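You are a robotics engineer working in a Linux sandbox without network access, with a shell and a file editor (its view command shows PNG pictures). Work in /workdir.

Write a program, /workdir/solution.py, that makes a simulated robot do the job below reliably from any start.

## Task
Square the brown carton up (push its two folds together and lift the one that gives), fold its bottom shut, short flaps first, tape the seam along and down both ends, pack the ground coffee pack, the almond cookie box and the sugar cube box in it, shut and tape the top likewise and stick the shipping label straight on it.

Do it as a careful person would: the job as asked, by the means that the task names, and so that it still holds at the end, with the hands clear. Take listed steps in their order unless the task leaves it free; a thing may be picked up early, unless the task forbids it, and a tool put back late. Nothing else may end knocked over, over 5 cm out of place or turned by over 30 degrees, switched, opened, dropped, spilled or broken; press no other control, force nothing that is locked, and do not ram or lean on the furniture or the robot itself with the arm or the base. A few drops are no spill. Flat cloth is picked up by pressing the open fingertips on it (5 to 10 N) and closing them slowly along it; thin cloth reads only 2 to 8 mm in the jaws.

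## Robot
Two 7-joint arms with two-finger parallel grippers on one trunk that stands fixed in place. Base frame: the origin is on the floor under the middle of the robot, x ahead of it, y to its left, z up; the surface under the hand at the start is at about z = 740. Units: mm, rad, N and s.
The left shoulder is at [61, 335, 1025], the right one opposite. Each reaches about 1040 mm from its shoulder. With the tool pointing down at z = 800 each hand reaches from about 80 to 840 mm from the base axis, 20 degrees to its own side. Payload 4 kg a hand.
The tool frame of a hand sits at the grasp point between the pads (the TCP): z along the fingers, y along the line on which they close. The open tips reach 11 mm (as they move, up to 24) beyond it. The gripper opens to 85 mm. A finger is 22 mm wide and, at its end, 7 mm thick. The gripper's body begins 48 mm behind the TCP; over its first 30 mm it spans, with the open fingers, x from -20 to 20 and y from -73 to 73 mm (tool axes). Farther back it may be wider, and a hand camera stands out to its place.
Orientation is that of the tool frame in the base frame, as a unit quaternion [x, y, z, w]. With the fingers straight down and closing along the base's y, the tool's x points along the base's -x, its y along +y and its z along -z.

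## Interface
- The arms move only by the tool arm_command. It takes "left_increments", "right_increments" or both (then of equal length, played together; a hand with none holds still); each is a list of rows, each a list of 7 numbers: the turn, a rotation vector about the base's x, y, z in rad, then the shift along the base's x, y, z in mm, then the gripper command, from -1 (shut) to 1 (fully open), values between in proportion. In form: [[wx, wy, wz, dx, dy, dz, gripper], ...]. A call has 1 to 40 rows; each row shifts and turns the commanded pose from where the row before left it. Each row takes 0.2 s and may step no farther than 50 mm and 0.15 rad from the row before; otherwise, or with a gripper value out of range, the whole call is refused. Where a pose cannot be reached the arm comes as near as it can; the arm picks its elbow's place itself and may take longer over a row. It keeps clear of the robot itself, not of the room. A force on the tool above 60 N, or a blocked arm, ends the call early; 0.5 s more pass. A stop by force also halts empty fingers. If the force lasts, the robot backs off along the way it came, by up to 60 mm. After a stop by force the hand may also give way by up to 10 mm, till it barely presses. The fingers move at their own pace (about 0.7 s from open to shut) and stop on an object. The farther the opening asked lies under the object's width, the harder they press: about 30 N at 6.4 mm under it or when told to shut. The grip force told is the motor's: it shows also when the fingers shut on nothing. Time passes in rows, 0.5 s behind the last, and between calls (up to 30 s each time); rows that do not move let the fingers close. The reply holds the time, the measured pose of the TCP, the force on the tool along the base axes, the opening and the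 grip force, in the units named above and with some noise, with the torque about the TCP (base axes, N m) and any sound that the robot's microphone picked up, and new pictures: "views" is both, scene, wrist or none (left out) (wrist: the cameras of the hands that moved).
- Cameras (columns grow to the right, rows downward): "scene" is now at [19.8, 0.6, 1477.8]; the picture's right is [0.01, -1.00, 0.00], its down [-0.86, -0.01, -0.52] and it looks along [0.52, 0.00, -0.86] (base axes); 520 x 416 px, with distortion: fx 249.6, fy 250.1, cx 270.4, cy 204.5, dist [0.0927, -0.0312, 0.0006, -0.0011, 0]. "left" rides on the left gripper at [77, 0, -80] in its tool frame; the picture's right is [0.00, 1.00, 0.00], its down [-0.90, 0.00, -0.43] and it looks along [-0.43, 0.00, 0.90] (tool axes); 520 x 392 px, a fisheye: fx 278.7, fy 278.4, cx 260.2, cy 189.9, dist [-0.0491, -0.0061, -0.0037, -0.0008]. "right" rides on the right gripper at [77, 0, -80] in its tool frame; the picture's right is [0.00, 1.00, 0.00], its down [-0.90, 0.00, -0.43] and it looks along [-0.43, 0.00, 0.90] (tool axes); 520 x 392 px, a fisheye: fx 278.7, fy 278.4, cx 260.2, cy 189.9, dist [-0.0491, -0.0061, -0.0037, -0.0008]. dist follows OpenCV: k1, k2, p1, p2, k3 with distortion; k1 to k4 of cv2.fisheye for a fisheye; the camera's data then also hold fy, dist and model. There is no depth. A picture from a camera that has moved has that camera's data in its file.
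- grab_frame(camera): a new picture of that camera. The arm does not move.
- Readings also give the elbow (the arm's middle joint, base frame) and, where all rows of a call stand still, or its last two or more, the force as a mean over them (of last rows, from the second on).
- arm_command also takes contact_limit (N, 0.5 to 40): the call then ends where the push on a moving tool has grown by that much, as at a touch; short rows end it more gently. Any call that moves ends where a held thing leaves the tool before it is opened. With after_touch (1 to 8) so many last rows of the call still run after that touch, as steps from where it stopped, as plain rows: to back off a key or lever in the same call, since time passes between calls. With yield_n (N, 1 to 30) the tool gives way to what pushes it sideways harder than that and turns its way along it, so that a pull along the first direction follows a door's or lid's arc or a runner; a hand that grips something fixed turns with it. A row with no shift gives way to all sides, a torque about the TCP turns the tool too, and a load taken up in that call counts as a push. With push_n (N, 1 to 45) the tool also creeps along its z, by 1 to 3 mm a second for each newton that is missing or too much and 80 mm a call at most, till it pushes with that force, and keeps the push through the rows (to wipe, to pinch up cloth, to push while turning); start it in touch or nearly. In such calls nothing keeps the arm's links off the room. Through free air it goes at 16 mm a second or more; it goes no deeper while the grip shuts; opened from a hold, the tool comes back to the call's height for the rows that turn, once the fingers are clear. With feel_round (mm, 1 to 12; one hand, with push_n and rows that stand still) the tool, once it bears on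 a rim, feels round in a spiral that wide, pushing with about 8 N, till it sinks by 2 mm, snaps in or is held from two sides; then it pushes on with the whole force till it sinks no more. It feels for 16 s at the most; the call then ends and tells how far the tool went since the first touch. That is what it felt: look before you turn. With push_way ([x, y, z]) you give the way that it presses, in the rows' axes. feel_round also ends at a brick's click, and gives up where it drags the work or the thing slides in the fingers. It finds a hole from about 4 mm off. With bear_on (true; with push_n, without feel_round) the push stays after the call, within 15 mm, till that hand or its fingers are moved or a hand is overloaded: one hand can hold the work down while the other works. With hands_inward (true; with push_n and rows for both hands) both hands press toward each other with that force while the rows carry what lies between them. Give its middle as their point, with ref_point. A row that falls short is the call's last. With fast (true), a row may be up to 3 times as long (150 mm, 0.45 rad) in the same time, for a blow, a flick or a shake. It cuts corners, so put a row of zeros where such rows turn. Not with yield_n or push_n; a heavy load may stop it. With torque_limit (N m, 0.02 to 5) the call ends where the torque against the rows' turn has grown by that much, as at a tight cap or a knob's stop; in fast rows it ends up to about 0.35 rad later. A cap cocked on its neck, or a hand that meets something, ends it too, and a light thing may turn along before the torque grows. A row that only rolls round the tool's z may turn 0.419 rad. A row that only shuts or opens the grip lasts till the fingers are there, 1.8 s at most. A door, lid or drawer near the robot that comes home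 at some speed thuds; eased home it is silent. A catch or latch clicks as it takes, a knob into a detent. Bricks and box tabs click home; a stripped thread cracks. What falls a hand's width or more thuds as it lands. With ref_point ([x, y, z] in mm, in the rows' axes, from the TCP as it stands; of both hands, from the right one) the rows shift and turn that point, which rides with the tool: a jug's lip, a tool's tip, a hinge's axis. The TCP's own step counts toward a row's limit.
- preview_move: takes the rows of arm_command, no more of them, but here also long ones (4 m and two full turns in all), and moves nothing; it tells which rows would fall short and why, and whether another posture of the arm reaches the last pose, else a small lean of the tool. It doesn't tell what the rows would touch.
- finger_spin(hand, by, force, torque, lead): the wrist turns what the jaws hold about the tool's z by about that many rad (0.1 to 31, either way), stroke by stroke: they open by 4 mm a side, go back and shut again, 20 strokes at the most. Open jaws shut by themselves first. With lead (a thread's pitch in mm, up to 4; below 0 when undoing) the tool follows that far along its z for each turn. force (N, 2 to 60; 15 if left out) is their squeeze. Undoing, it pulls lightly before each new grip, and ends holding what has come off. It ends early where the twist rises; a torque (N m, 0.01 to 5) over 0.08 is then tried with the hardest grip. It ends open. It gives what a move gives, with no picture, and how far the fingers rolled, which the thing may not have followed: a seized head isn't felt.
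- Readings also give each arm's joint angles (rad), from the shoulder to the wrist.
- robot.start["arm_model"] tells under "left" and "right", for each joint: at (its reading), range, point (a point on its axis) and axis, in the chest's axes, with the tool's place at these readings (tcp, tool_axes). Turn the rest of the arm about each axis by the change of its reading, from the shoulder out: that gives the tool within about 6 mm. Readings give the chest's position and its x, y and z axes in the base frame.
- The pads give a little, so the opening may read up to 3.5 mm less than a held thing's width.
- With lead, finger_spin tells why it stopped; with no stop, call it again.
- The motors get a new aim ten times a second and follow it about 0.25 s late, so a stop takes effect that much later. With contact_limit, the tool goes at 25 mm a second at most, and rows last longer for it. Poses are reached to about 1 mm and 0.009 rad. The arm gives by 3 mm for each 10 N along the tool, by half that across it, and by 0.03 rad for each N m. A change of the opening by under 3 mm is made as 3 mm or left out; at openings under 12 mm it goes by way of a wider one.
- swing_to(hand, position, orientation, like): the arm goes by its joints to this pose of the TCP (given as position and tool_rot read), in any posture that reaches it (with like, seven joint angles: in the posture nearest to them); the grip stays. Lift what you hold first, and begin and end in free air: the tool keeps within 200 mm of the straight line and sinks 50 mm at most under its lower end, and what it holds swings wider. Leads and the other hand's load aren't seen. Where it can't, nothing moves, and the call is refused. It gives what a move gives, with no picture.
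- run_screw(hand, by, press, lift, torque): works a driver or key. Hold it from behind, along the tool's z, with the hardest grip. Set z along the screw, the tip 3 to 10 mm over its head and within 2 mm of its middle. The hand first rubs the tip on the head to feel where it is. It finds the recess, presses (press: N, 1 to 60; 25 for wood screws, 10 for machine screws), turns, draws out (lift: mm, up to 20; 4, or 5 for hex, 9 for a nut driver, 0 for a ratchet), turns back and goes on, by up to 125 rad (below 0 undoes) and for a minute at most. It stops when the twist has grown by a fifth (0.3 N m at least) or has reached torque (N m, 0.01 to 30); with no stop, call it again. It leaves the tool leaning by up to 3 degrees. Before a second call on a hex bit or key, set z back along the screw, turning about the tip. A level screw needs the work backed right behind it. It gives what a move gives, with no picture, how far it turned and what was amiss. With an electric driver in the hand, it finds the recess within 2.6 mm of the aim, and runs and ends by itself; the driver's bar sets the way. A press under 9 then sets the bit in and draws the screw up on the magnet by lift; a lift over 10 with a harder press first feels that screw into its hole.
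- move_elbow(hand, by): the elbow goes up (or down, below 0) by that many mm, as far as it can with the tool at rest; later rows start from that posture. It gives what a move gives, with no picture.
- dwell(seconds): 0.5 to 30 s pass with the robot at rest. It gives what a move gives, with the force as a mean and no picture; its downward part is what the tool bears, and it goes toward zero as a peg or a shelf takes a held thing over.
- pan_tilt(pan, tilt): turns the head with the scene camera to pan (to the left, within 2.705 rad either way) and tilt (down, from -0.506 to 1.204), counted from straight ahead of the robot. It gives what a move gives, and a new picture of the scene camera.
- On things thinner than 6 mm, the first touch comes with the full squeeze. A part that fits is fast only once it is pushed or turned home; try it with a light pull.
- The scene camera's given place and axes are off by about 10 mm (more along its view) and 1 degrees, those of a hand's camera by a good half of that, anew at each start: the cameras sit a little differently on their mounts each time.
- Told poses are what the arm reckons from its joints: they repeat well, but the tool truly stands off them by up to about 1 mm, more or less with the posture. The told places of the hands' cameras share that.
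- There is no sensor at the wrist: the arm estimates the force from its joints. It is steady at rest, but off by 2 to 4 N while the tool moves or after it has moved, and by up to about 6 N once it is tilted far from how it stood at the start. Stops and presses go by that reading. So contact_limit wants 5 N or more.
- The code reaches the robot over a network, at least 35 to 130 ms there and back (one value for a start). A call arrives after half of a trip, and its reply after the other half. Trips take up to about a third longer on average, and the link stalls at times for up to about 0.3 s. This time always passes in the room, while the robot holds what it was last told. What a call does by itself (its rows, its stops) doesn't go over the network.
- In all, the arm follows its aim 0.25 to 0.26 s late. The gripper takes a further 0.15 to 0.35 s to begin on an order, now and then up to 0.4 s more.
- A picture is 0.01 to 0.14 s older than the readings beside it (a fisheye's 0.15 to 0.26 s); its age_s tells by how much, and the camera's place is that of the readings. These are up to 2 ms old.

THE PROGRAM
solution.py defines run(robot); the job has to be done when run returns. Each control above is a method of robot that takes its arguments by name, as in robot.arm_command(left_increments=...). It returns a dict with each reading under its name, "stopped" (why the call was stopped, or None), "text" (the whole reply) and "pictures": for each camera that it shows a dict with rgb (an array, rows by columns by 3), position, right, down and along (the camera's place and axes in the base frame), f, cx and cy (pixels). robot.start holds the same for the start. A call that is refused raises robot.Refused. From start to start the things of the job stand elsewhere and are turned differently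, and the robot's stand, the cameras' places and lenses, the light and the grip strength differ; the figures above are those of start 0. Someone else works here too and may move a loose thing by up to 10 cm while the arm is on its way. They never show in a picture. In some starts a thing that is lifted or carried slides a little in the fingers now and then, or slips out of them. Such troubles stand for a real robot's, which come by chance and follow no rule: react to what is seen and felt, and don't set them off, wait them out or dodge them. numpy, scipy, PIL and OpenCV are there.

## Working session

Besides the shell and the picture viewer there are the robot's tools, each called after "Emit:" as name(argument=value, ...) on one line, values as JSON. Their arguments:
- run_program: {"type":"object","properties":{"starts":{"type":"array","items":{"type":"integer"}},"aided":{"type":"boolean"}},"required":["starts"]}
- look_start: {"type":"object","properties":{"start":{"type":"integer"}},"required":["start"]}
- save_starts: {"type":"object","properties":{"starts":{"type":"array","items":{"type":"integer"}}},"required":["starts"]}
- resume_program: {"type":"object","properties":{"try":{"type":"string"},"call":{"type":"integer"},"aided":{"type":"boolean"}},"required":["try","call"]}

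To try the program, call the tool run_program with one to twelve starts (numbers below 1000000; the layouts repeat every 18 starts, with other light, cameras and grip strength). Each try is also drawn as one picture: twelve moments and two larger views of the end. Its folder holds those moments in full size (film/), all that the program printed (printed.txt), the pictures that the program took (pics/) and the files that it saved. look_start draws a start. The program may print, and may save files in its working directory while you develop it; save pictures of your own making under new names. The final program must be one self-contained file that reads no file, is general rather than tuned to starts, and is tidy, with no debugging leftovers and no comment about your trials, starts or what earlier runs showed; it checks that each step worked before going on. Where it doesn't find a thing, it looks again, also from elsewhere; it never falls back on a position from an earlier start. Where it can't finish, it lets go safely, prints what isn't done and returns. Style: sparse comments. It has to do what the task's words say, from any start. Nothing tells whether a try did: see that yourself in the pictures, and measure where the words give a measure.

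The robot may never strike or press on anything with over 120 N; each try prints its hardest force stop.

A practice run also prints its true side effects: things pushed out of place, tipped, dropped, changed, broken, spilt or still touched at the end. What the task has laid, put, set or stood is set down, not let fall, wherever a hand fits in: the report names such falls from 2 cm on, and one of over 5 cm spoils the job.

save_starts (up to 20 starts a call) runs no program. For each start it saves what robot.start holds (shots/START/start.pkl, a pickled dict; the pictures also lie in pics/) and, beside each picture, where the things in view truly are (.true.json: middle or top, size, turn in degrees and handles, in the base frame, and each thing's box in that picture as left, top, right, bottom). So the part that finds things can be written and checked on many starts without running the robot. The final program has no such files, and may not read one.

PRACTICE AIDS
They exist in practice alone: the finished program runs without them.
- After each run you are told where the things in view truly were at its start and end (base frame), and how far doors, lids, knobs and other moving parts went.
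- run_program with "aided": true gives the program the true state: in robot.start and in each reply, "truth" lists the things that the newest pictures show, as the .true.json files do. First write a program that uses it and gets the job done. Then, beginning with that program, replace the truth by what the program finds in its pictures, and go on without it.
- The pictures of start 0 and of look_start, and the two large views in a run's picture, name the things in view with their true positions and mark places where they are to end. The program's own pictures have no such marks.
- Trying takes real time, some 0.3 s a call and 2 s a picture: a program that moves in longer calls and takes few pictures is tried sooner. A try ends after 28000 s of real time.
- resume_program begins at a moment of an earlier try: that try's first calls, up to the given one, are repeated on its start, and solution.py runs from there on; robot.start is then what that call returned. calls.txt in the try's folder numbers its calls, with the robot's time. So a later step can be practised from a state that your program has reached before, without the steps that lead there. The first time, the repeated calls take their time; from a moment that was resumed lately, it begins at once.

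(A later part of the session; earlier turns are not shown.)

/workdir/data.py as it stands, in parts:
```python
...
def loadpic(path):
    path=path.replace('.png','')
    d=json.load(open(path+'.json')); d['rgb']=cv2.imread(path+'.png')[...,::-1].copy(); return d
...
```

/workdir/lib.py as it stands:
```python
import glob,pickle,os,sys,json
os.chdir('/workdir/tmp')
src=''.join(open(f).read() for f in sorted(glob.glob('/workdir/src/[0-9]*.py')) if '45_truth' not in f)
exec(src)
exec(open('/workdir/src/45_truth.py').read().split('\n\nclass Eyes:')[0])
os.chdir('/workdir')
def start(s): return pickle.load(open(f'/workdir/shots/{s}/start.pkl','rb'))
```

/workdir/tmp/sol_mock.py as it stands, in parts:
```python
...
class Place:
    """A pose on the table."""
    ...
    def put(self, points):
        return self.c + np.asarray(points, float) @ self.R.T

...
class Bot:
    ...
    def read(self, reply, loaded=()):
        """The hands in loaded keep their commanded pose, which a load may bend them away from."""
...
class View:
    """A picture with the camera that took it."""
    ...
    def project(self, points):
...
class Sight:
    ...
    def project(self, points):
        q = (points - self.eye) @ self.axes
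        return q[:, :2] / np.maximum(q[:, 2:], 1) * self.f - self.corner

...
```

```bash
cd /workdir; cat tp.py; cat insp.py; cat pic.py; cat lg; ls runs | tail -20
```

```text
import sys,re
for run in sys.argv[1:]:
    L=[l for l in open(f'/workdir/runs/{run}/log.txt') if not l.startswith('        q')]
    k=None; out={}
    for i,l in enumerate(L):
        if l.startswith('== '): k=l.split()[1]
        if l.startswith('   roller') and k in('4','9'):
            m=re.match(r'\s+roller (\S+) \S+ (\S+) lean (\S+)\s+aim (\S+) (\S+)\s+F \[\s*(\S+)',l); a,z,le,aa,az,F=map(float,m.groups())
            h=re.search(r'heard=([a-z, ]*)',L[i-1]); top=176 if k=='4' else 110; w=re.findall(r' w(\d+)',L[i-1])[-1]
            if abs(a)>95 and abs(aa)<130: out.setdefault((k,a>0),[]).append('%s%d%s g%.0f F%.0f%s%s'%('B'*('bear' in L[i-1]),top-z,'/%d'%-le if -55<le<-20 else '',abs(a)-abs(aa),abs(F),' w'+w if w!='22' else '',' '+h[1].strip().replace(', ','+').replace('rip','R').replace('snap','S') if h else ''))
    for (k,far),v in out.items(): print(run[4:],k,'far ' if far else 'near','|'.join(v))
import sys,json,glob,re,cv2,numpy as np
ims=[]
for run in sys.argv[1:]:
    pics=sorted(p for p in glob.glob(f'/workdir/runs/{run}/pics/*.png') if not p.split('/')[-1].startswith('000'))
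    seen=[json.loads(l) for l in open(f'/workdir/runs/{run}/seen.jsonl')]
    row=[]
    for d,p in zip(seen,pics):
        if d['tag']=='peek inspect':
            im=cv2.imread(p)[40:340,110:410].copy(); cv2.putText(im,run[4:],(2,14),0,0.5,(255,255,255),1); row.append(im)
    if row: ims.append(np.hstack(row))
W=max(r.shape[1] for r in ims)
cv2.imwrite('/workdir/tmp/m.png',np.vstack([np.pad(r,((0,0),(0,W-r.shape[1]),(0,0))) for r in ims]))
"""pic.py RUN TAGREGEX[:crop] ... -> tmp/m.png from pictures by their tags"""
import sys,json,glob,re,cv2,numpy as np
ims=[]
for a in sys.argv[1:]:
    if re.match(r'\d\d\d_start',a):
        run=a; pics=sorted((p for p in glob.glob(f'/workdir/runs/{run}/pics/*.png') if not p.split('/')[-1].startswith('000')),key=lambda p:int(p.split('/')[-1].split('_')[0]))
        seen=[json.loads(l) for l in open(f'/workdir/runs/{run}/seen.jsonl')]
        pairs=[];i=0
        for d in seen:
            while i<len(pics) and not pics[i].endswith('_'+d['cam']+'.png'): i+=1
            if i<len(pics): pairs.append((d,pics[i])); i+=1
        continue
    tag,*rest=a.split(':'); n=-1; crop=None
    for r in rest:
        if ',' in r: crop=[int(x) for x in r.split(',')]
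        else: n=int(r)
    d,p=[(d,p) for d,p in pairs if re.search(tag,d['tag']+' '+d['cam'])][n]
    im=cv2.imread(p)
    if crop: im=im[crop[1]:crop[3],crop[0]:crop[2]]
    s=330/im.shape[0]; im=cv2.resize(im,None,fx=s,fy=s,interpolation=cv2.INTER_CUBIC if s>1 else cv2.INTER_AREA)[:330].copy()
    cv2.putText(im,'%s #%d'%(run[9:],d['call']),(2,14),0,0.5,(255,255,255),1); ims.append(im)
rows=[np.hstack(ims[i:i+3]) for i in range(0,len(ims),3)]
W=max(r.shape[1] for r in rows)
cv2.imwrite('/workdir/tmp/m.png',np.vstack([np.pad(r,((0,0),(0,W-r.shape[1]),(0,0))) for r in rows]))
#!/bin/bash
# lg RUN_start FROM TO : compact log
grep -v "^        q" runs/$1/log.txt | sed -e 's/stopped in //' -e 's/the force on the tool changed by as muc[a-z]*/touch/' -e 's/ \(bb\|bt\|fb\|ft\|lb\|lt\|rb\|rt\)=-\?[01]\b//g' | sed -n "${2:-1},${3:-400}p" | cut -c1-${4:-150}
037_start55
038_start55
039_start55
040_start6
041_start55
041_start59
041_start6
041_start9
042_start55
042_start59
042_start6
042_start9
043_start199
043_start200
043_start201
043_start202
043_start203
043_start205
043_start206
043_start207
```

View /workdir/tmp/m.png

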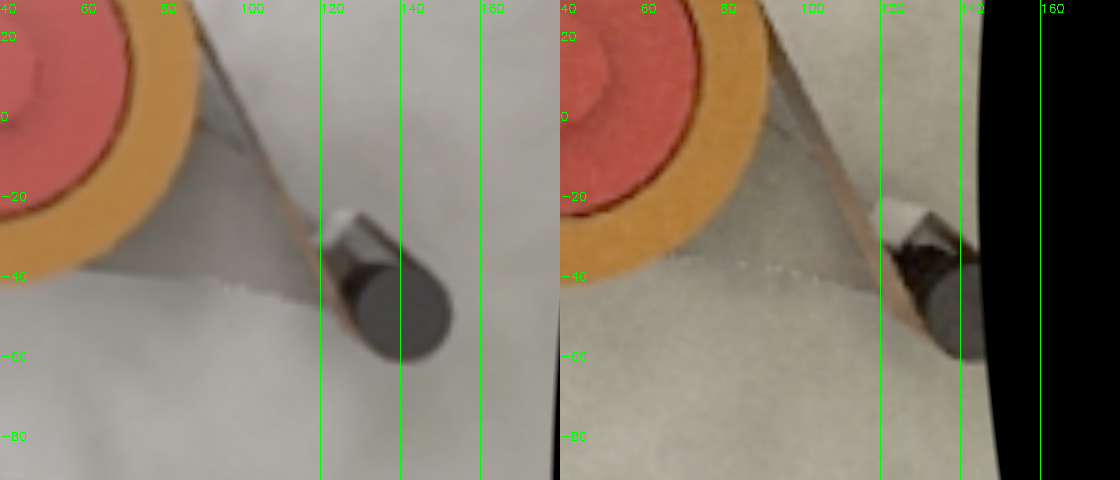

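```bash
cd /workdir; python3 tp.py 043_start199 043_start200 043_start201 043_start202 043_start205 043_start206 043_start207 | cut -c1-700; grep -h "^== \(4\|9\)\|gun droop" runs/043_start{199,200,201,202,205,206,207}/log.txt | cut -c1-110
```

```text
start199 4 far  B45 g-0 F2|B45 g2 F4|B44 g5 F6|B44 g5 F7|B44 g6 F6 R|1 g4 F4 R
start199 4 near 5 g-0 F2|B5 g-0 F0|B6 g1 F2|B7 g2 F2|B8 g2 F3 w23 R|47 g3 F2 w23 R|44/48 g0 F0 w23|44/41 g2 F2 w23 S
start199 9 far  B45 g0 F4|B45 g4 F5|B45 g4 F5|B44 g5 F6|B45 g5 F6|B45 g6 F6|B44 g6 F5 R|2 g2 F3 R
start199 9 near 14 g0 F12|B12 g1 F4|B10 g1 F1|B11 g2 F0|B12 g4 F2 w23 R|52 g4 F4 w23 R+S+R|49/46 g3 F1 w23 S
start200 4 far  B46 g-1 F1|B45 g2 F2|B46 g4 F3 R|1 g3 F2 R
start200 4 near -4 g-0 F1|8 g3 F0|B8 g1 F3|B8 g4 F7 R|48 g1 F5 w24|6 g0 F1 w23|B6 g0 F2 w23|B6 g0 F2 w23|B7 g1 F4 w23|B8 g4 F8 w23|B8 g5 F9 w23|B9 g7 F11 w23|48 g4 F2 w24 R|46/47 g2 F4 w24|46/41 g5 F6 w24 S
start200 9 far  B45 g2 F1|B46 g5 F2|B46 g5 F3 R|2 g1 F1 R
start200 9 near 10 g2 F4|B11 g4 F8|B11 g5 F10|B12 g6 F10|50 g6 F9|5 g-2 F1|B5 g-2 F1|B7 g0 F4|B8 g3 F8|B9 g3 F9|B9 g4 F10|B9 g5 F10 w23|B9 g5 F12 w23|B9 g6 F11 w23|49 g5 F11 w24|6 g-2 F3 w23|B7 g-2 F4 w23|B7 g1 F7 w23|B9 g4 F10 w23|B10 g5 F12 w23|B10 g5 F12 w23|B10 g6 F13 w23|49 g6 F12 w24|6 g-1 F3 w23
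start201 4 far  B45 g3 F1|B45 g4 F2|B45 g5 F3 R|1 g3 F0 R
start201 4 near -4 g0 F0|4 g0 F1|B4 g2 F3 R|45 g2 F4|4 g0 F1|B5 g0 F1|B4 g0 F1|B5 g2 F4|B6 g4 F7|B7 g6 F7|B8 g6 F8|B8 g6 F9|48 g7 F10 w23 R|46/47 g5 F6 w23|46/40 g6 F7 w23 S
start201 9 far  B46 g-0 F0|B45 g2 F1|B46 g4 F3 R|2 g-1 F1 R
start201 9 near -1 g-0 F0|5 g1 F1|B4 g-1 F2|B2 g0 F5|B2 g3 F9|B2 g4 F10|B2 g5 F11|B2 g4 F10|B1 g5 F11|B1 g6 F13|28 g4 F20 w26|5 g-1 F2|B5 g-1 F2|B4 g0 F2|B4 g-1 F2|B5 g-0 F2|B4 g-1 F2
start202 4 far  B45 g6 F1|B45 g7 F1|B45 g9 F2 R|1 g6 F2 R+R
start202 4 near 8 g-1 F1|B10 g2 F4|B10 g2 F3 R|50 g3 F5 R|47/47 g2 F4|47/40 g3 F4 S
start202 9 far  B45 g1 F1|B46 g3 F0|B45 g5 F0|B45 g6 F2 R|2 g2 F0|46 g-1 F2|B45 g-1 F1|B45 g-0 F0|B45 g2 F2|B45 g4 F2|B45 g5 F2|B45 g6 F2 R|2 g3 F1 R
start202 9 near 5 g-1 F2 R|B6 g1 F5 R|47 g2 F5 R|46/47 g1 F2|45/41 g2 F4 S
start205 4 far  B46 g1 F1|B46 g3 F3|B45 g4 F4 R|2 g3 F2 R
start205 4 near 5 g1 F1|B4 g2 F4 R|45 g2 F4 R|44/47 g2 F4|44/41 g2 F4 S
start205 9 far  B45 g1 F3|B45 g3 F4|B45 g3 F4 R|2 g-0 F1 R
start205 9 near 5 g2 F0|B5 g3 F4|B5 g4 F6|B5 g5 F7|B5 g6 F9|47 g7 F7|4 g1 F0|B3 g0 F0|B4 g0 F1|B3 g1 F4|B3 g4 F7|B2 g5 F10|B0 g2 F7|B0 g4 F10|B0 g5 F11|B0 g6 F13|28 g4 F21 w26|4 g1 F1 w23 S|B4 g0 F1 w23|B3 g0 F0 w23|B3 g0 F1 w23|B4 g0 F2 w23|B3 g0 F2 w23
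start206 4 far  B45 g2 F3|B45 g4 F0|B45 g5 F0 R|1 g3 F2 R
start206 4 near -4 g0 F3|8 g2 F1|B9 g4 F7|B10 g5 F7|B10 g5 F9 R|49 g5 F4 R|46/46 g4 F5 R|46/41 g5 F6 S
start206 9 far  B46 g3 F0 R|2 g-1 F4|45 g-0 F2|B45 g-1 F2|B45 g-0 F3|B45 g2 F2|B45 g5 F1|B45 g5 F3 R|1 g2 F2 R+R
start206 9 near 5 g1 F3 R|B6 g3 F8|B7 g4 F8|B8 g5 F8|B8 g6 F10|B9 g6 F9|48 g7 F10|4 g-0 F3|B4 g-1 F3|B5 g1 F5|B6 g3 F7|B7 g4 F9|B8 g6 F11|B8 g6 F11|47 g7 F11 w23 S|4 g-1 F2 w23|B4 g-1 F2 w23|B5 g0 F2 w23|B6 g2 F7 w23|B8 g5 F11 w23|B7 g6 F11 w23|B8 g6 F10 w23|47 g7 F12 w24|5 g-1 F4 w23
start207 4 far  B45 g2 F3 R|2 g2 F3|46 g-1 F0|B46 g-1 F0|B46 g0 F2|B45 g3 F4|B46 g5 F4|B45 g5 F5|B46 g6 F5|B45 g7 F6|B45 g8 F6|B45 g9 F7|B45 g10 F8|B45 g10 F8|B44 g12 F9|0 g7 F5 w23 R+R
start207 4 near 4 g-2 F0|B4 g-2 F1|B5 g0 F3|B7 g2 F3 R|45 g2 F4 R|44/47 g-0 F3|44/41 g0 F4 S
start207 9 far  B46 g1 F3|B46 g4 F5|B45 g4 F6|B45 g5 F6|B45 g6 F6 R|2 g2 F3 R
start207 9 near 11 g1 F2|B11 g1 F0|B12 g3 F4|B13 g4 F4 R|52 g4 F4 R+S+R|48/47 g2 F3
== 4 taping the bottom  call 102 t=218 box 468 -213 16.4
   gun droop 36.5 q 0.86 [-55.1 -16.9  -5.6] TRUE 36.2 [-54.  -17.6  -5.6]
   gun droop 36.3 q 0.91 [-55.4 -16.8  -5.4] TRUE 35.9 [-54.3 -17.2  -5.7]
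   gun droop 36.0 q 0.88 [-55.  -18.6  -5.1] TRUE 35.7 [-53.6 -18.1  -6. ]
== 9 taping the top  call 265 t=534 box 467 -249 17.7
   gun droop 36.3 q 0.87 [-54.1 -16.8  -6. ] TRUE 36.2 [-53.6 -17.3  -6.2]
   gun droop 36.0 q 0.91 [-54.6 -16.7  -5.4] TRUE 35.9 [-53.8 -17.4  -5.9]
   gun droop 35.9 q 0.89 [-54.4 -18.8  -5. ] TRUE 35.6 [-53.  -18.   -6.2]
== 4 taping the bottom  call 113 t=243 box 432 -163 28.7
   gun droop 0.5 q 0.88 [-42.9 -16.7   0.2] TRUE 0.2 [-42.2 -17.6   0.8]
   gun droop 0.3 q 0.94 [-42.8 -16.7   0.7] TRUE 0.1 [-42.2 -17.2   1.3]
   gun droop -0.3 q 0.91 [-42.7 -16.5   0.7] TRUE -0.2 [-42.  -17.3   1.3]
== 9 taping the top  call 309 t=620 box 419 -147 31.0
   gun droop 0.5 q 0.83 [-42.5 -16.6   1.1] TRUE -0.3 [-42.2 -17.2   2.4]
   gun droop -0.0 q 0.92 [-42.5 -16.6   1.7] TRUE -0.0 [-41.6 -17.5   2.2]
   gun droop -0.2 q 0.91 [-42.5 -17.    1.9] TRUE -0.2 [-42.2 -17.9   2. ]
== 4 taping the bottom  call 98 t=212 box 482 -208 14.8
   gun droop 2.0 q 0.84 [-42.3 -16.5   1.6] TRUE 2.1 [-41.6 -18.    1.2]
   gun droop 1.7 q 0.94 [-42.6 -16.5   2.1] TRUE 2.0 [-41.3 -17.1   1.8]
   gun droop 0.9 q 0.93 [-42.3 -16.8   2.2] TRUE 2.0 [-41.6 -17.5   1.5]
== 9 taping the top  call 290 t=583 box 479 -210 10.6
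   gun droop 1.5 q 0.85 [-42.1 -16.5   1.5] TRUE 0.8 [-41.6 -18.3   1.6]
   gun droop 1.3 q 0.93 [-42.4 -16.6   2.2] TRUE 1.7 [-41.2 -17.7   1.4]
   gun droop 1.1 q 0.92 [-42.3 -16.8   2.3] TRUE 1.4 [-41.6 -17.3   1.8]
== 4 taping the bottom  call 104 t=229 box 467 -217 18.3
   gun droop 36.0 q 0.87 [-54.6 -17.5  -5.6] TRUE 35.9 [-53.2 -16.6  -6.1]
   gun droop 35.9 q 0.92 [-54.8 -17.5  -5.4] TRUE 35.6 [-53.7 -17.5  -6.2]
   gun droop 36.3 q 0.89 [-54.4 -18.7  -5.7] TRUE 35.7 [-53.6 -18.2  -6.4]
== 9 taping the top  call 267 t=549 box 454 -197 27.3
   gun droop 37.3 q 0.85 [-52.8 -17.7  -5.1] TRUE 37.0 [-51.5 -17.1  -5. ]
   gun droop 37.1 q 0.90 [-53.2 -17.6  -4.6] TRUE 37.1 [-52.3 -17.3  -5. ]
   gun droop 37.1 q 0.88 [-53.1 -18.6  -4.8] TRUE 36.6 [-52.7 -17.2  -4.7]
== 4 taping the bottom  call 106 t=231 box 470 -209 16.9
   gun droop 1.8 q 0.86 [-43.2 -17.4   0.4] TRUE 1.6 [-42.7 -17.2   0.5]
   gun droop 1.5 q 0.94 [-43.4 -17.5   1.3] TRUE 1.9 [-42.8 -17.1   0.1]
   gun droop 0.8 q 0.93 [-43.2 -17.8   1.2] TRUE 1.0 [-42.6 -17.    0.1]
== 9 taping the top  call 259 t=521 box 433 -254 15.1
   gun droop 1.2 q 0.84 [-42.5 -17.4   1.2] TRUE 0.7 [-42.2 -17.6   1.5]
   gun droop 0.9 q 0.94 [-42.6 -17.4   1.9] TRUE 1.0 [-41.5 -17.3   0.7]
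   gun droop 0.7 q 0.93 [-42.6 -17.8   2. ] TRUE 0.8 [-42.  -17.1   1.2]
== 4 taping the bottom  call 114 t=246 box 461 -209 17.4
   gun droop 2.0 q 0.86 [-44.  -17.5   1. ] TRUE 1.4 [-43.  -17.2   1.4]
   gun droop 2.1 q 0.92 [-44.4 -17.6   1.9] TRUE 1.5 [-43.  -17.4   0.6]
   gun droop 1.9 q 0.92 [-44.1 -18.    1.8] TRUE 1.9 [-43.7 -17.3   1.2]
== 9 taping the top  call 278 t=550 box 447 -273 11.5
   gun droop 1.8 q 0.85 [-44.1 -17.5   1.5] TRUE 0.7 [-43.6 -17.    1.2]
   gun droop 7.1 q 0.93 [-46.6 -17.5   1.4] TRUE 6.4 [-45.5 -17.4   0.9]
   gun droop 7.2 q 0.94 [-46.6 -18.2   1.5] TRUE 7.1 [-46.3 -18.3   0.4]
== 4 taping the bottom  call 95 t=203 box 526 -186 15.4
   gun droop 36.9 q 0.86 [-55.2 -18.2  -4.7] TRUE 36.0 [-54.4 -16.3  -5.3]
   gun droop 37.0 q 0.90 [-55.3 -18.   -4.7] TRUE 36.6 [-54.2 -18.   -6.5]
   gun droop 36.0 q 0.86 [-55.2 -19.5  -3.7] TRUE 35.8 [-53.9 -18.5  -6.1]
== 9 taping the top  call 269 t=534 box 536 -184 19.7
   gun droop 36.3 q 0.87 [-54.3 -18.3  -5.4] TRUE 36.2 [-53.8 -16.6  -5.6]
   gun droop 36.1 q 0.91 [-54.6 -18.3  -4.9] TRUE 35.7 [-53.7 -17.   -6.5]
   gun droop 36.1 q 0.85 [-54.2 -20.2  -4.7] TRUE 35.5 [-53.3 -17.8  -6.3]
```

```bash
cd /workdir; cat src/45_truth.py | sed -n 1,30p; for s in 199 200 201 202 205 206 207; do echo "-- $s"; awk '/^== (4|9) /{print prev; p=1} /^== (5|10) /{p=0} /carton q/{prev=$0} p&&/T (side|cut|failed)/{print}' runs/043_start$s/log.txt | cut -c1-170; done
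```

```text
def true_place(name, T):
    if name == "flat carton":
        t = T.get("brown carton")
        return t and Place(*t["centre"][:2], t["yaw"])
    t = T.get({"tape gun": "red tape gun", "label": "shipping label", "leaflet": "carton leaflet"}.get(name, name))
    if not t:
        return None
    if name == "leaflet":
        return Place(*t["centre"][:2], t["yaw"] + 90).moved(-96, 0)
    return Place(*t["centre"][:2], t["yaw"] + 90 * (name == "label"))


def true_box(T, lying=False):
    f = T.get("brown carton")
    if not f:
        return None
    yaw = wrap(f["yaw"] + 90 * lying, 180)
    walls = [t for n, t in T.items() if n.endswith("wall")]
    if lying and walls:
        yaw = wrap(math.degrees(math.atan2(*walls[0]["axis"][1::-1])), 180)
    return Place(*f["centre"][:2], yaw).moved(0, -72)


class Eyes:
    """Stand-in that takes the pictures but reads the truth."""

    def __init__(self, bot):
        self.bot = bot
-- 199
   carton q 0.89 moved 1.0 -3.6 0.0 [2.] ERR 18.0 2.9 16.4
   T side c=451,-146,861 yaw=-164.0 tilt=90 bb=90 bw=93 fb=90 ft=-2 lb=90 lt=0 lw=87 rb=90 rw=87
   T cut c=452,-146,861 yaw=-164.0 tilt=90 bb=90 bw=93 fb=90 ft=-2 lb=90 lw=87 rb=90 rt=0 rw=87
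   carton q 0.84 moved 0.8 -0.2 -0.5 [-2.] ERR 24.3 4.7 17.7
   T side c=443,-182,792 yaw=18.0 tilt=90 bt=90 bw=93 ft=90 lt=90 lw=87 rb=90 rt=90 rw=87
   T cut c=443,-182,792 yaw=18.0 tilt=90 bt=90 bw=93 ft=90 lt=90 lw=87 rt=90 rw=87
-- 200
   carton q 0.83 moved 0.3 -3.0 -0.4 [2.] ERR 32.1 8.0 28.7
   T side c=401,-100,861 yaw=-151.0 tilt=90 bb=90 bw=93 fb=90 ft=-1 lb=90 lw=87 rb=90 rt=0 rw=87
   T cut c=401,-101,861 yaw=-151.0 tilt=90 bb=90 bw=93 fb=90 ft=-1 lb=90 lw=87 rb=90 rt=0 rw=87
   carton q 0.74 moved -1.4 -2.1 -0.7 [1.] ERR 38.5 10.9 31.0
   T side c=380,-86,792 yaw=31.0 tilt=90 bt=90 bw=93 ft=90 lt=90 lw=87 rt=90 rw=87
   T failed c=381,-86,792 yaw=31.0 tilt=90 bt=90 bw=93 ft=90 lt=90 lw=87 rt=90 rw=87
   T failed c=381,-86,792 yaw=31.0 tilt=90 bt=90 bw=93 ft=90 lt=90 lw=87 rt=90 rw=87
   T failed c=381,-86,792 yaw=31.0 tilt=90 bt=90 bw=93 ft=90 lt=90 lw=87 rt=90 rw=87
-- 201
   carton q 0.79 moved -4.7 -2.6 0.1 [2.] ERR 12.7 1.5 14.8
   T side c=470,-140,861 yaw=-165.0 tilt=90 bb=90 bw=92 fb=90 ft=-2 lb=90 lw=88 rb=90 rt=0 rw=88
   T cut c=472,-141,861 yaw=-164.0 tilt=90 bb=90 bw=92 fb=90 ft=-2 lb=90 lw=88 rb=90 rt=0 rw=88
   carton q 0.82 moved -0.6 -1.3 -0.4 [-2.] ERR 16.7 2.3 10.6
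   T side c=462,-140,792 yaw=11.0 tilt=90 bt=90 bw=92 ft=90 lt=90 lw=88 rt=90 rw=88
   T failed c=480,-140,792 yaw=17.0 tilt=90 bt=90 bw=92 ft=90 lt=90 lw=88 rt=90 rw=88
   T failed c=480,-140,792 yaw=17.0 tilt=90 bt=90 bw=92 ft=90 lt=90 lw=88 rt=90 rw=88
   T failed c=480,-140,792 yaw=17.0 tilt=90 bt=90 bw=92 ft=90 lt=90 lw=88 rt=90 rw=88
-- 202
   carton q 0.81 moved -5.6 -1.1 -0.1 [5.] ERR 14.2 0.7 18.3
   T side c=453,-148,861 yaw=-162.0 tilt=90 bb=90 bw=92 fb=90 ft=-1 lb=90 lt=0 lw=88 rb=90 rw=88
   T cut c=454,-149,861 yaw=-162.0 tilt=90 bb=90 bw=92 fb=90 ft=-1 lb=90 lw=88 rb=90 rt=0 rw=88
   carton q 0.82 moved -0.7 0.8 -0.0 [-1.] ERR 35.7 8.6 27.3
   T side c=419,-135,792 yaw=27.0 tilt=90 bt=90 bw=92 ft=90 lt=90 lw=88 rb=90 rt=90 rw=88
   T cut c=419,-135,792 yaw=27.0 tilt=90 bt=90 bw=92 ft=90 lt=90 lw=88 rt=90 rw=88
-- 205
   carton q 0.84 moved -1.0 -1.7 -0.9 [3.] ERR 17.6 1.7 16.9
   T side c=452,-142,861 yaw=-163.0 tilt=90 bb=90 bw=93 fb=90 ft=-2 lb=90 lw=87 rb=90 rt=0 rw=87
   T cut c=452,-142,861 yaw=-163.0 tilt=90 bb=90 bw=93 fb=90 ft=-2 lb=90 lw=87 rb=90 rt=0 rw=87
   carton q 0.81 moved 0.2 -0.3 -0.6 [-1.] ERR 21.8 3.1 15.1
   T side c=411,-185,792 yaw=15.0 tilt=90 bt=90 bw=93 ft=90 lt=90 lw=87 rt=90 rw=87
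   T failed c=426,-180,792 yaw=13.0 tilt=90 bt=90 bw=93 ft=90 lt=90 lw=87 rt=90 rw=87
   T failed c=426,-180,792 yaw=13.0 tilt=90 bt=90 bw=93 ft=90 lt=90 lw=87 rt=90 rw=87
   T failed c=426,-180,792 yaw=13.0 tilt=90 bt=90 bw=93 ft=90 lt=90 lw=87 rt=90 rw=87
-- 206
   carton q 0.86 moved 1.7 -1.3 0.4 [1.] ERR 16.5 3.0 17.4
   T side c=445,-142,861 yaw=-163.0 tilt=90 bb=90 bw=93 fb=90 ft=-2 lb=90 lw=87 rb=90 rt=1 rw=87
   T cut c=445,-143,861 yaw=-163.0 tilt=90 bb=90 bw=93 fb=90 ft=-2 lb=90 lw=87 rb=90 rt=1 rw=87
   carton q 0.83 moved 2.1 0.4 0.1 [-2.] ERR 14.7 2.5 11.5
   T side c=432,-203,792 yaw=11.0 tilt=90 bt=90 bw=93 ft=90 lt=90 lw=87 rt=90 rw=87
   T failed c=432,-204,792 yaw=11.0 tilt=90 bt=90 bw=93 ft=90 lt=90 lw=87 rt=90 rw=87
   T failed c=432,-204,792 yaw=11.0 tilt=90 bt=90 bw=93 ft=90 lt=90 lw=87 rt=90 rw=87
   T failed c=432,-204,792 yaw=11.0 tilt=90 bt=90 bw=93 ft=90 lt=90 lw=87 rt=90 rw=87
-- 207
   carton q 0.86 moved 1.4 -1.2 -0.0 [1.] ERR 14.6 2.3 15.4
   T side c=511,-117,861 yaw=-165.0 tilt=90 bb=90 bw=93 fb=90 ft=1 lb=90 lt=0 lw=87 rb=90 rt=0 rw=87
   T cut c=512,-118,861 yaw=-165.0 tilt=90 bb=90 bw=93 fb=90 ft=1 lb=90 lw=87 rb=90 rt=0 rw=87
   carton q 0.85 moved 3.7 0.9 -1.4 [-1.] ERR 27.9 6.5 19.7
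   T side c=508,-120,792 yaw=20.0 tilt=90 bt=90 bw=93 ft=90 lt=90 lw=87 rb=90 rt=90 rw=87
   T cut c=508,-120,792 yaw=20.0 tilt=90 bt=90 bw=93 ft=90 lt=90 lw=87 rt=90 rw=87
```

```bash
cd /workdir; ls runs/043_start200; head -c 600 runs/043_start200/calls.txt; echo; grep -n "== 9" runs/043_start200/log.txt; awk '/^== 9 /{p=1} p' runs/043_start200/log.txt | grep -A2 "tape_near_end\|bear" | sed -n 10,40p | cut -c1-190; ls runs/043_start200/film
```

```text
calls.txt
film
film.png
log.txt
pics
printed.txt
seen.jsonl
solution.py
stage0.txt
stage1.txt
stage2.txt
stage3.txt
stage4.txt
stage5.txt
stage6.txt
stage7.txt
stage8.txt
stage9.txt
1 1.0 s arm_command
2 6.0 s arm_command
3 13.7 s swing_to
4 14.4 s arm_command
5 14.5 s grab_frame
6 14.8 s grab_frame
7 15.0 s grab_frame
8 22.3 s arm_command
9 22.4 s grab_frame
10 25.4 s arm_command
11 25.4 s grab_frame
12 28.4 s arm_command
13 28.5 s grab_frame
14 31.4 s arm_command
15 31.5 s grab_frame
16 34.4 s arm_command
17 35.4 s arm_command
18 41.8 s swing_to
19 42.7 s arm_command
20 42.8 s grab_frame
21 44.2 s arm_command
22 45.6 s arm_command
23 47.0 s swing_to
24 47.8 s arm_command
25 51.4 s arm_command
26 51.4 s grab_frame
27 59.6 s arm_command
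28 59.6 s grab_frame
29 59.7 s grab
663:== 9 taping the top  call 309 t=620 box 419 -147 31.0
--
#334 tape_near_end:1807 t=672 |l 386,-89,859 F-1,4,22 w86 |r 198,-282,959 F-4,-1,-4 w22
        q 0.02,1.17,-1.40,2.23,2.16,1.01,-1.53 e445,334,1195 g1 | -1.36,1.49,-1.20,2.08,0.05,1.41,-0.14 e137,-742,1067 g39
   roller -118.6 -0.2 99.9 lean -60.4  aim -117.0 105.0  F [-4.5  1.2 -4.1]
#335 bear:1776 t=674 |l 386,-89,859 F-1,4,22 w86 |r 200,-280,959 F-7,-4,-3 w22
        q 0.02,1.17,-1.40,2.23,2.16,1.01,-1.53 e445,334,1195 g1 | -1.35,1.48,-1.19,2.08,0.04,1.40,-0.15 e143,-740,1068 g39
   roller -117.0 1.1 98.5 lean -59.8  aim -113.0 105.0  F [-8.   0.5 -3.4]
#336 bear:1776 t=675 |l 386,-89,859 F-1,4,22 w86 |r 200,-279,960 F-8,-5,-5 w22
        q 0.02,1.17,-1.40,2.23,2.16,1.01,-1.53 e445,334,1195 g1 | -1.35,1.48,-1.19,2.08,0.04,1.40,-0.15 e144,-740,1070 g39
   roller -116.6 1.4 98.4 lean -59.5  aim -111.5 105.0  F [-9.7 -0.6 -4.7]
#337 bear:1776 t=676 |l 386,-89,859 F-1,4,22 w86 |r 201,-279,960 F-8,-5,-5 w22
        q 0.02,1.17,-1.40,2.23,2.16,1.01,-1.53 e445,334,1195 g1 | -1.34,1.48,-1.19,2.08,0.04,1.40,-0.15 e145,-740,1069 g39
   roller -116.2 1.4 97.8 lean -59.4  aim -110.0 105.0  F [-9.7 -0.1 -4.6]
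--
#340 bear:1776 t=682 |l 386,-89,859 F-1,4,23 w86 |r 196,-282,960 F-1,-0,-7 w22
        q 0.02,1.17,-1.40,2.23,2.16,1.01,-1.53 e445,334,1195 g1 | -1.37,1.49,-1.20,2.09,0.05,1.41,-0.12 e134,-743,1063 g39
   roller -117.1 1.6 104.1 lean -61.9  aim -119.2 105.0  F [-1.4  0.3 -7.4]
#341 bear:1776 t=683 |l 386,-89,859 F-1,4,23 w86 |r 198,-281,960 F-4,-2,-6 w22
        q 0.02,1.17,-1.40,2.23,2.16,1.01,-1.53 e445,334,1195 g1 | -1.36,1.49,-1.20,2.08,0.05,1.41,-0.13 e138,-742,1065 g39
   roller -116.3 1.5 102.6 lean -61.2  aim -116.2 105.0  F [-4.4  0.7 -6.1]
#342 bear:1776 t=684 |l 386,-89,859 F-1,4,23 w86 |r 199,-280,960 F-8,-3,-6 w22
        q 0.02,1.17,-1.40,2.23,2.16,1.01,-1.53 e445,334,1195 g1 | -1.35,1.49,-1.19,2.08,0.04,1.40,-0.14 e142,-741,1066 g39
   roller -116.0 2.3 101.2 lean -60.5  aim -113.2 105.0  F [-8.3  1.2 -5.6]
#343 bear:1776 t=685 |l 386,-89,859 F-1,4,23 w86 |r 200,-279,960 F-8,-4,-5 w22
        q 0.02,1.17,-1.40,2.23,2.16,1.01,-1.53 e445,334,1195 g1 | -1.35,1.49,-1.19,2.08,0.04,1.40,-0.14 e143,-740,1066 g39
   roller -115.1 2.7 101.0 lean -60.5  aim -111.7 105.0  F [-9.   1.  -5.3]
#344 bear:1776 t=686 |l 386,-89,859 F-1,4,23 w86 |r 201,-279,960 F-9,-5,-6 w22
        q 0.02,1.17,-1.40,2.23,2.16,1.01,-1.53 e445,334,1195 g1 | -1.34,1.49,-1.19,2.08,0.04,1.40,-0.14 e145,-740,1067 g39
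   roller -114.7 3.1 100.4 lean -60.3  aim -110.2 105.0  F [-10.    0.2  -6. ]
#345 bear:1776 t=687 |l 386,-89,859 F-1,4,23 w86 |r 201,-278,960 F-8,-5,-6 w23
        q 0.02,1.17,-1.40,2.23,2.16,1.01,-1.53 e445,334,1195 g2 | -1.34,1.48,-1.19,2.08,0.04,1.40,-0.14 e146,-740,1068 g39
00_0s.png
01_47s.png
02_95s.png
03_133s.png
04_205s.png
05_243s.png
06_375s.png
07_448s.png
08_559s.png
09_594s.png
10_690s.png
11_726s.png
```

```bash
cd /workdir; python3 tp.py 041_start55 041_start59 041_start6 041_start9 042_start55 042_start59 042_start6 042_start9 | cut -c1-330;  grep -m1 "gun droop" runs/04[12]_start*/log.txt | cut -c1-70
```

```text
start59 4 far  B48 g12 F8 R|0 g7 F3 w23 R
start59 4 near -2 g-0 F0
start6 4 far  B49 g7 F4|2 g5 F2
start6 4 near 4 g-0 F0|B7 g4 F6 R|B8 g5 F7 w23|B8 g6 F8 w24|B8 g6 F7 w24|36 g5 F7 w24 R|B36 g5 F7 w24|B37 g6 F8 w24|64 g5 F6 w25|61/45 g6 F9 w25 S
start6 9 far  B48 g7 F4|2 g2 F2 R
start6 9 near 7 g2 F1|B11 g7 F5 R|B11 g7 F9 w23|B12 g8 F6 w23|39 g8 F8 w23 R|B39 g8 F8 w23|B39 g8 F8 w24|67 g8 F8 w24 S+R|64/43 g8 F7 w24 S
start9 4 far  B49 g4 F4|B48 g8 F4 R|1 g4 F3 R
start9 4 near -6 g2 F1|4 g2 F1|B5 g4 F4 R|B6 g6 F7 w23|B7 g6 F6 w24|B7 g8 F7 w25 R|B8 g8 F7 w25
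start6 4 far  B45 g2 F1|B44 g5 F4|B44 g6 F4 R|39 g6 F4|34 g7 F4 R|29 g6 F4|24 g6 F5|19 g7 F3 R|14 g6 F5|10 g6 F5|4 g6 F4|1 g4 F4
start6 4 near 4 g-2 F0|B6 g2 F3 R|12 g2 F5|17 g1 F4|22 g1 F3|27 g1 F2 R|32 g1 F3|36 g1 F3|41 g1 F3|46 g1 F2|46/51 g0 F3 R|46/46 g0 F3|46/43 g0 F2|45/38 g1 F6 S
start6 9 far  B46 g2 F1|B46 g4 F3|B46 g6 F3|B45 g6 F4|B45 g7 F5 R|40 g8 F4 R|35 g7 F5|30 g8 F4|26 g7 F4|20 g7 F4 R|15 g7 F4|10 g7 F4|5 g5 F2|2 g3 F4 R
start6 9 near 10 g1 F1|B9 g2 F1|B10 g4 F3 R|16 g4 F3|20 g4 F3|25 g4 F4 R|31 g4 F6|35 g3 F4|40 g3 F4|45 g4 F4 R|50 g4 F5|49/51 g3 F2|48/46 g2 F4|48/42 g4 F4 S
runs/041_start55/log.txt:   gun droop -0.4 q 0.86 [-41.4 -18.    1.5] 
runs/041_start59/log.txt:   gun droop 1.7 q 0.85 [-43.1 -17.8   1.5] T
runs/041_start6/log.txt:   gun droop 36.2 q 0.89 [-54.  -17.2  -5.8] T
runs/041_start9/log.txt:   gun droop 36.6 q 0.87 [-54.5 -16.5  -5.5] T
runs/042_start6/log.txt:   gun droop 35.4 q 0.90 [-52.5 -17.1  -5.2] T
runs/042_start9/log.txt:   gun droop 35.6 q 0.88 [-54.1 -16.4  -6.2] T
```

```bash
cd /workdir; python3 pic.py 043_start200 "failed right" "failed left" "failed scene:-1:170,150,400,380" 043_start206 "failed right" "failed left" "failed scene:-1:220,150,450,380"
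```

```text
(no output)
```

View /workdir/tmp/m.png

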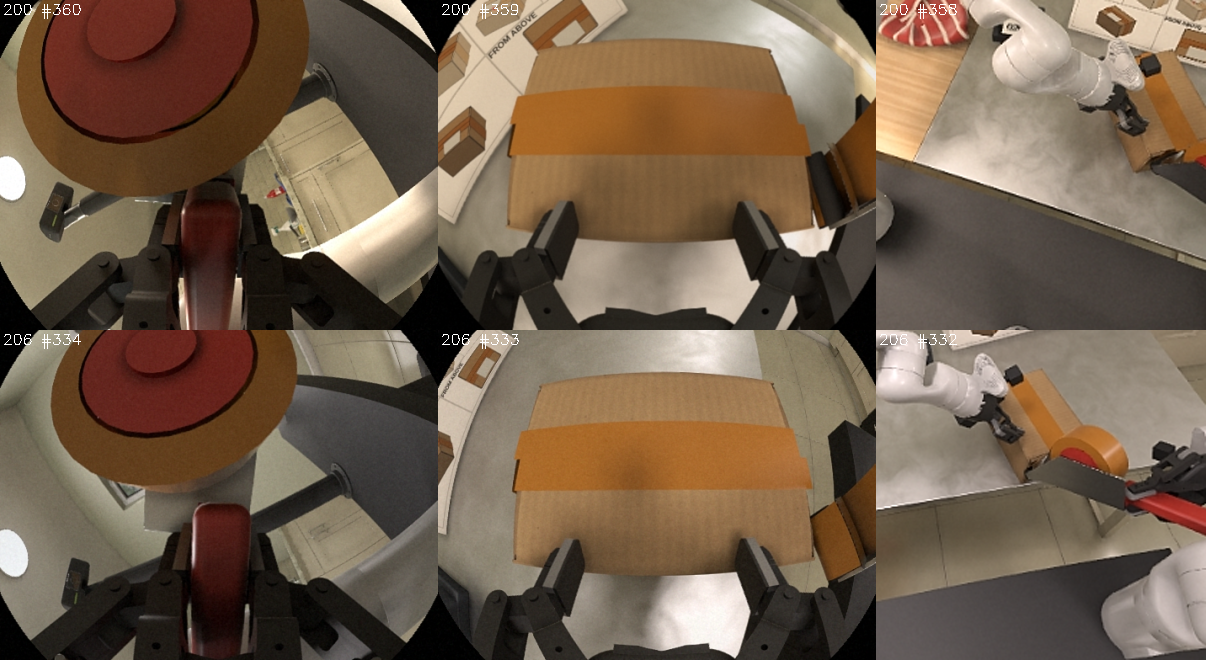

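```bash
cd /workdir; cat tmp/ev.py | head -30; ls runs/043_start200/pics | tail -8; cat runs/043_start200/pics/$(ls runs/043_start200/pics | grep left.json | tail -1); tail -22 runs/043_start200/log.txt | cut -c1-200
```

```text
exec(open('/workdir/data.py').read())
RUNS=globals().get('RUNS',('032','034'))
def setups(D):
    f='/workdir/tmp/setups.pkl'; S=pickle.load(open(f,'rb')) if os.path.exists(f) else {}
    for run in sorted(set(d['run'] for d in D)):
        for cam in HANDS+('scene',):
            if (run,cam) in S: continue
            L=[d for d in D if d['run']==run and d['cam']==cam]
            if cam=='scene': S[run,cam]=(np.zeros(6),View(loadpic(L[0]['pic'])).cast(),1); continue
            V=[View(loadpic(d['pic'])) for d in L if re.match('survey|find.*peer|cal|closer|carton lying|carton open, b|carton shut' if cam=='right' else 'survey|find.*peer|cal|closer|carton shut',d['tag'])][:6]
            if not V: continue
            e=mount_error(V); S[run,cam]=(e,tuple(np.median([v.cast() for v in V[:3]],0)),1)
    pickle.dump(S,open(f,'wb')); return S
def opening_of(d):
    t=d['tag']
    if 'opening' in d: return d['opening']
    if t.startswith('gun'): return 21
    calls=LOGW.setdefault(d['run'],[(int(m[0]),float(m[1]),float(m[2])) for m in re.findall(r'^#(\d+) .*?\|l .*? w(\d+) \|r .*? w(\d+)',open('/workdir/runs/%s/log.txt'%d['run']).read(),re.M)])
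    c=[c for c in calls if c[0]<=d['call']]
    return c[-1][1+(d['cam']=='right')] if c and d['cam']!='scene' else 85
LOGW={}
def view_of(d):
    e,cast,_=SET[d['run'],d['cam']]
    return View(loadpic(d['pic'])).mounted(e).classify(cast,opening_of(d))
def draw(v,parts,scale=1,col=(0,255,0),im=None):
    im=cv2.resize(v.rgb[...,::-1],None,fx=scale,fy=scale,interpolation=cv2.INTER_CUBIC) if im is None else im
    for kind,w,P in parts:
        if w<0: continue
        ax=tool(P.mean(0)-v.eye,v.axes[:,0]); q=(P-v.eye)@ax; i=cv2.convexHull((q[:,:2]/q[:,2:]*300).astype(np.float32),returnPoints=False)[:,0]
        Q=np.vstack([np.linspace(a,b,8) for a,b in zip(P[i],np.roll(P[i],-1,0))])
397_right.json
397_right.png
405_right.json
405_right.png
407_scene.json
407_scene.png
408_scene.json
408_scene.png
{"position": [388.1, -90.7, 970.1], "right": [-0.8548, -0.5188, -0.0025], "down": [-0.4946, 0.8162, -0.2985], "along": [0.1569, -0.2538, -0.9544], "f": 278.7, "cx": 260.2, "cy": 189.9, "fy": 278.4, "dist": [-0.0491, -0.0061, -0.0037, -0.0008], "model": "fisheye", "age_s": 0.175}FAILED the tape doesn't stick to the carton's end | run:2017 <lambda>:2007 tape:1829 tape_near_end:1808 tail:1792
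   T failed c=381,-86,792 yaw=31.0 tilt=90 bt=90 bw=93 ft=90 lt=90 lw=87 rt=90 rw=87
   T failed c=381,-86,792 yaw=31.0 tilt=90 bt=90 bw=93 ft=90 lt=90 lw=87 rt=90 rw=87
   T failed c=381,-86,792 yaw=31.0 tilt=90 bt=90 bw=93 ft=90 lt=90 lw=87 rt=90 rw=87
#361 let_go:1998 t=708 |l 386,-88,1090 F0,2,-0 w85 |r 201,-279,959 F-3,-1,-6 w23
        q -0.17,0.81,-1.84,1.86,1.33,1.05,-0.92 e353,395,1320 g0 | -1.36,1.49,-1.19,2.08,0.04,1.40,-0.12 e139,-741,1065 g40
#362 let_go:1998 t=709 |l 386,-88,1090 F1,2,-0 w85 |r 202,-279,1090 F-2,-0,-6 w22 heard=snap
        q -0.17,0.81,-1.84,1.86,1.33,1.05,-0.92 e353,395,1320 g0 | -1.41,1.26,-1.45,2.08,-0.25,1.49,-0.23 e114,-725,1161 g39
#363 return_gun:1752 t=712 |l 386,-88,1090 F0,2,-0 w85 |r 336,-373,1020 F-0,-2,-4 w22
        q -0.17,0.81,-1.84,1.86,1.33,1.05,-0.92 e353,396,1320 g0 | -1.50,0.41,-1.75,1.95,0.42,1.29,-0.40 e58,-494,1413 g39
#364 return_gun:1753 t=714 |l 386,-88,1090 F1,1,-1 w85 |r 336,-374,792 F-1,0,0 w22
        q -0.17,0.81,-1.84,1.86,1.33,1.05,-0.92 e353,395,1320 g0 | -0.80,0.66,-0.89,2.37,1.06,0.58,-0.97 e231,-517,1361 g39
#365 return_gun:1754 t=715 |l 386,-88,1090 F1,2,-0 w85 |r 336,-374,772 F-1,2,-1 w22
        q -0.17,0.81,-1.84,1.86,1.33,1.05,-0.92 e353,395,1320 g0 | -0.74,0.70,-0.81,2.39,1.19,0.53,-1.09 e252,-516,1350 g39
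#366 return_gun:1755 t=717 |l 386,-88,1090 F1,1,-1 w85 |r 336,-374,771 F-2,0,2 w56
        q -0.17,0.81,-1.84,1.86,1.33,1.05,-0.92 e353,395,1320 g0 | -0.74,0.71,-0.81,2.38,1.17,0.55,-1.07 e255,-518,1347 g0
#367 return_gun:1756 t=719 |l 386,-88,1090 F0,1,-0 w85 |r 335,-373,881 F0,0,-1 w56
        q -0.17,0.81,-1.84,1.86,1.33,1.05,-0.92 e353,395,1320 g0 | -1.10,0.53,-1.28,2.25,0.69,0.87,-0.66 e145,-517,1392 g0
   found tape gun 379 -358 -1.9 q 0.83 ERR 1.3 0.5 -0.9
#369 let_go:2001 t=724 |l 449,381,1060 F-1,2,1 w85 |r 450,-499,1060 F-2,-0,-0 w85
        q -0.96,0.87,-1.83,1.56,0.86,1.77,-0.78 e231,597,1301 g0 | -1.18,0.63,-1.40,1.45,0.62,1.57,-0.18 e142,-560,1368 g0
   T end c=382,-85,792 yaw=31.0 tilt=90 bt=90 bw=93 ft=90 lt=90 lw=87 rt=90
```

```bash
cd /workdir; cat data.py; cat > tmp/proj.py <<'E'
exec(open('/workdir/data.py').read())
import sys
ims=[]
for run,box,rol,lean in (('043_start200',(419,-147,31),(-116,104),-62),('043_start206',(447,-273,11.5),(-114,105),-62)):
    pics=sorted((p for p in glob.glob(f'/workdir/runs/{run}/pics/*_left.png')),key=lambda p:int(p.split('/')[-1].split('_')[0]))
    v=View(loadpic(pics[-1])); b=Place(*box)
    im=cv2.resize(v.rgb[...,::-1],None,fx=3,fy=3,interpolation=cv2.INTER_CUBIC)
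    def line(P,col):
        cv2.polylines(im,[np.int32(v.project(P)*3+1)],False,col,1)
    line(b.put(np.linspace((rol[0],-25,rol[1]),(rol[0],25,rol[1]),8)),(0,255,0))
    for y in (-24,24): line(b.put(np.linspace((-104,y,110),(104,y,110),20)),(255,255,0))
    line(b.put(np.linspace((-104,-74,110),(-104,74,110),20)),(255,0,255))
    ims.append(im[200:900,960:])
cv2.imwrite('/workdir/tmp/m.png',np.hstack(ims))
E
python3 tmp/proj.py
```

```text
exec(open('/workdir/lib.py').read())
import re
def loadpic(path):
    path=path.replace('.png','')
    d=json.load(open(path+'.json')); d['rgb']=cv2.imread(path+'.png')[...,::-1].copy(); return d
def index(runs=('032','024','026')):
    out=[]
    for r in sorted(sum((glob.glob('/workdir/runs/%s_start*'%x) for x in runs),[])):
        pics=sorted(glob.glob(r+'/pics/*.png'),key=lambda p:int(os.path.basename(p).split('_')[0]))[3:]
        lines=[json.loads(l) for l in open(r+'/seen.jsonl')]
        if len(pics)!=len(lines):
            keep=[]; it=iter(pics)
            for d in lines:
                if d['tag'].startswith('search'): next(it)
                keep.append(next(it))
            pics=keep
        for p,d in zip(pics,lines):
            assert d['cam'] in p,(p,d['cam'])
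            d.update(pic=p,run=os.path.basename(r),s=int(r.split('start')[1])); out.append(d)
    return out
def sheet(ims,cols=3,out='/workdir/tmp/m.png'):
    h=max(i.shape[0] for i in ims); w=max(i.shape[1] for i in ims)
    ims=[np.pad(i,((0,h-i.shape[0]),(0,w-i.shape[1]),(0,0))) for i in ims]; ims+=[ims[0]*0]*(-len(ims)%cols)
    cv2.imwrite(out,np.vstack([np.hstack(ims[i:i+cols]) for i in range(0,len(ims),cols)]))
def tagged(d,scale=1):
    im=cv2.imread(d['pic']); im=cv2.resize(im,None,fx=scale,fy=scale,interpolation=cv2.INTER_AREA); cv2.putText(im,'%d %s %s'%(d['s'],d['tag'][:22],d['cam'][0]),(3,14),0,0.5,(0,255,0),1); return im
```

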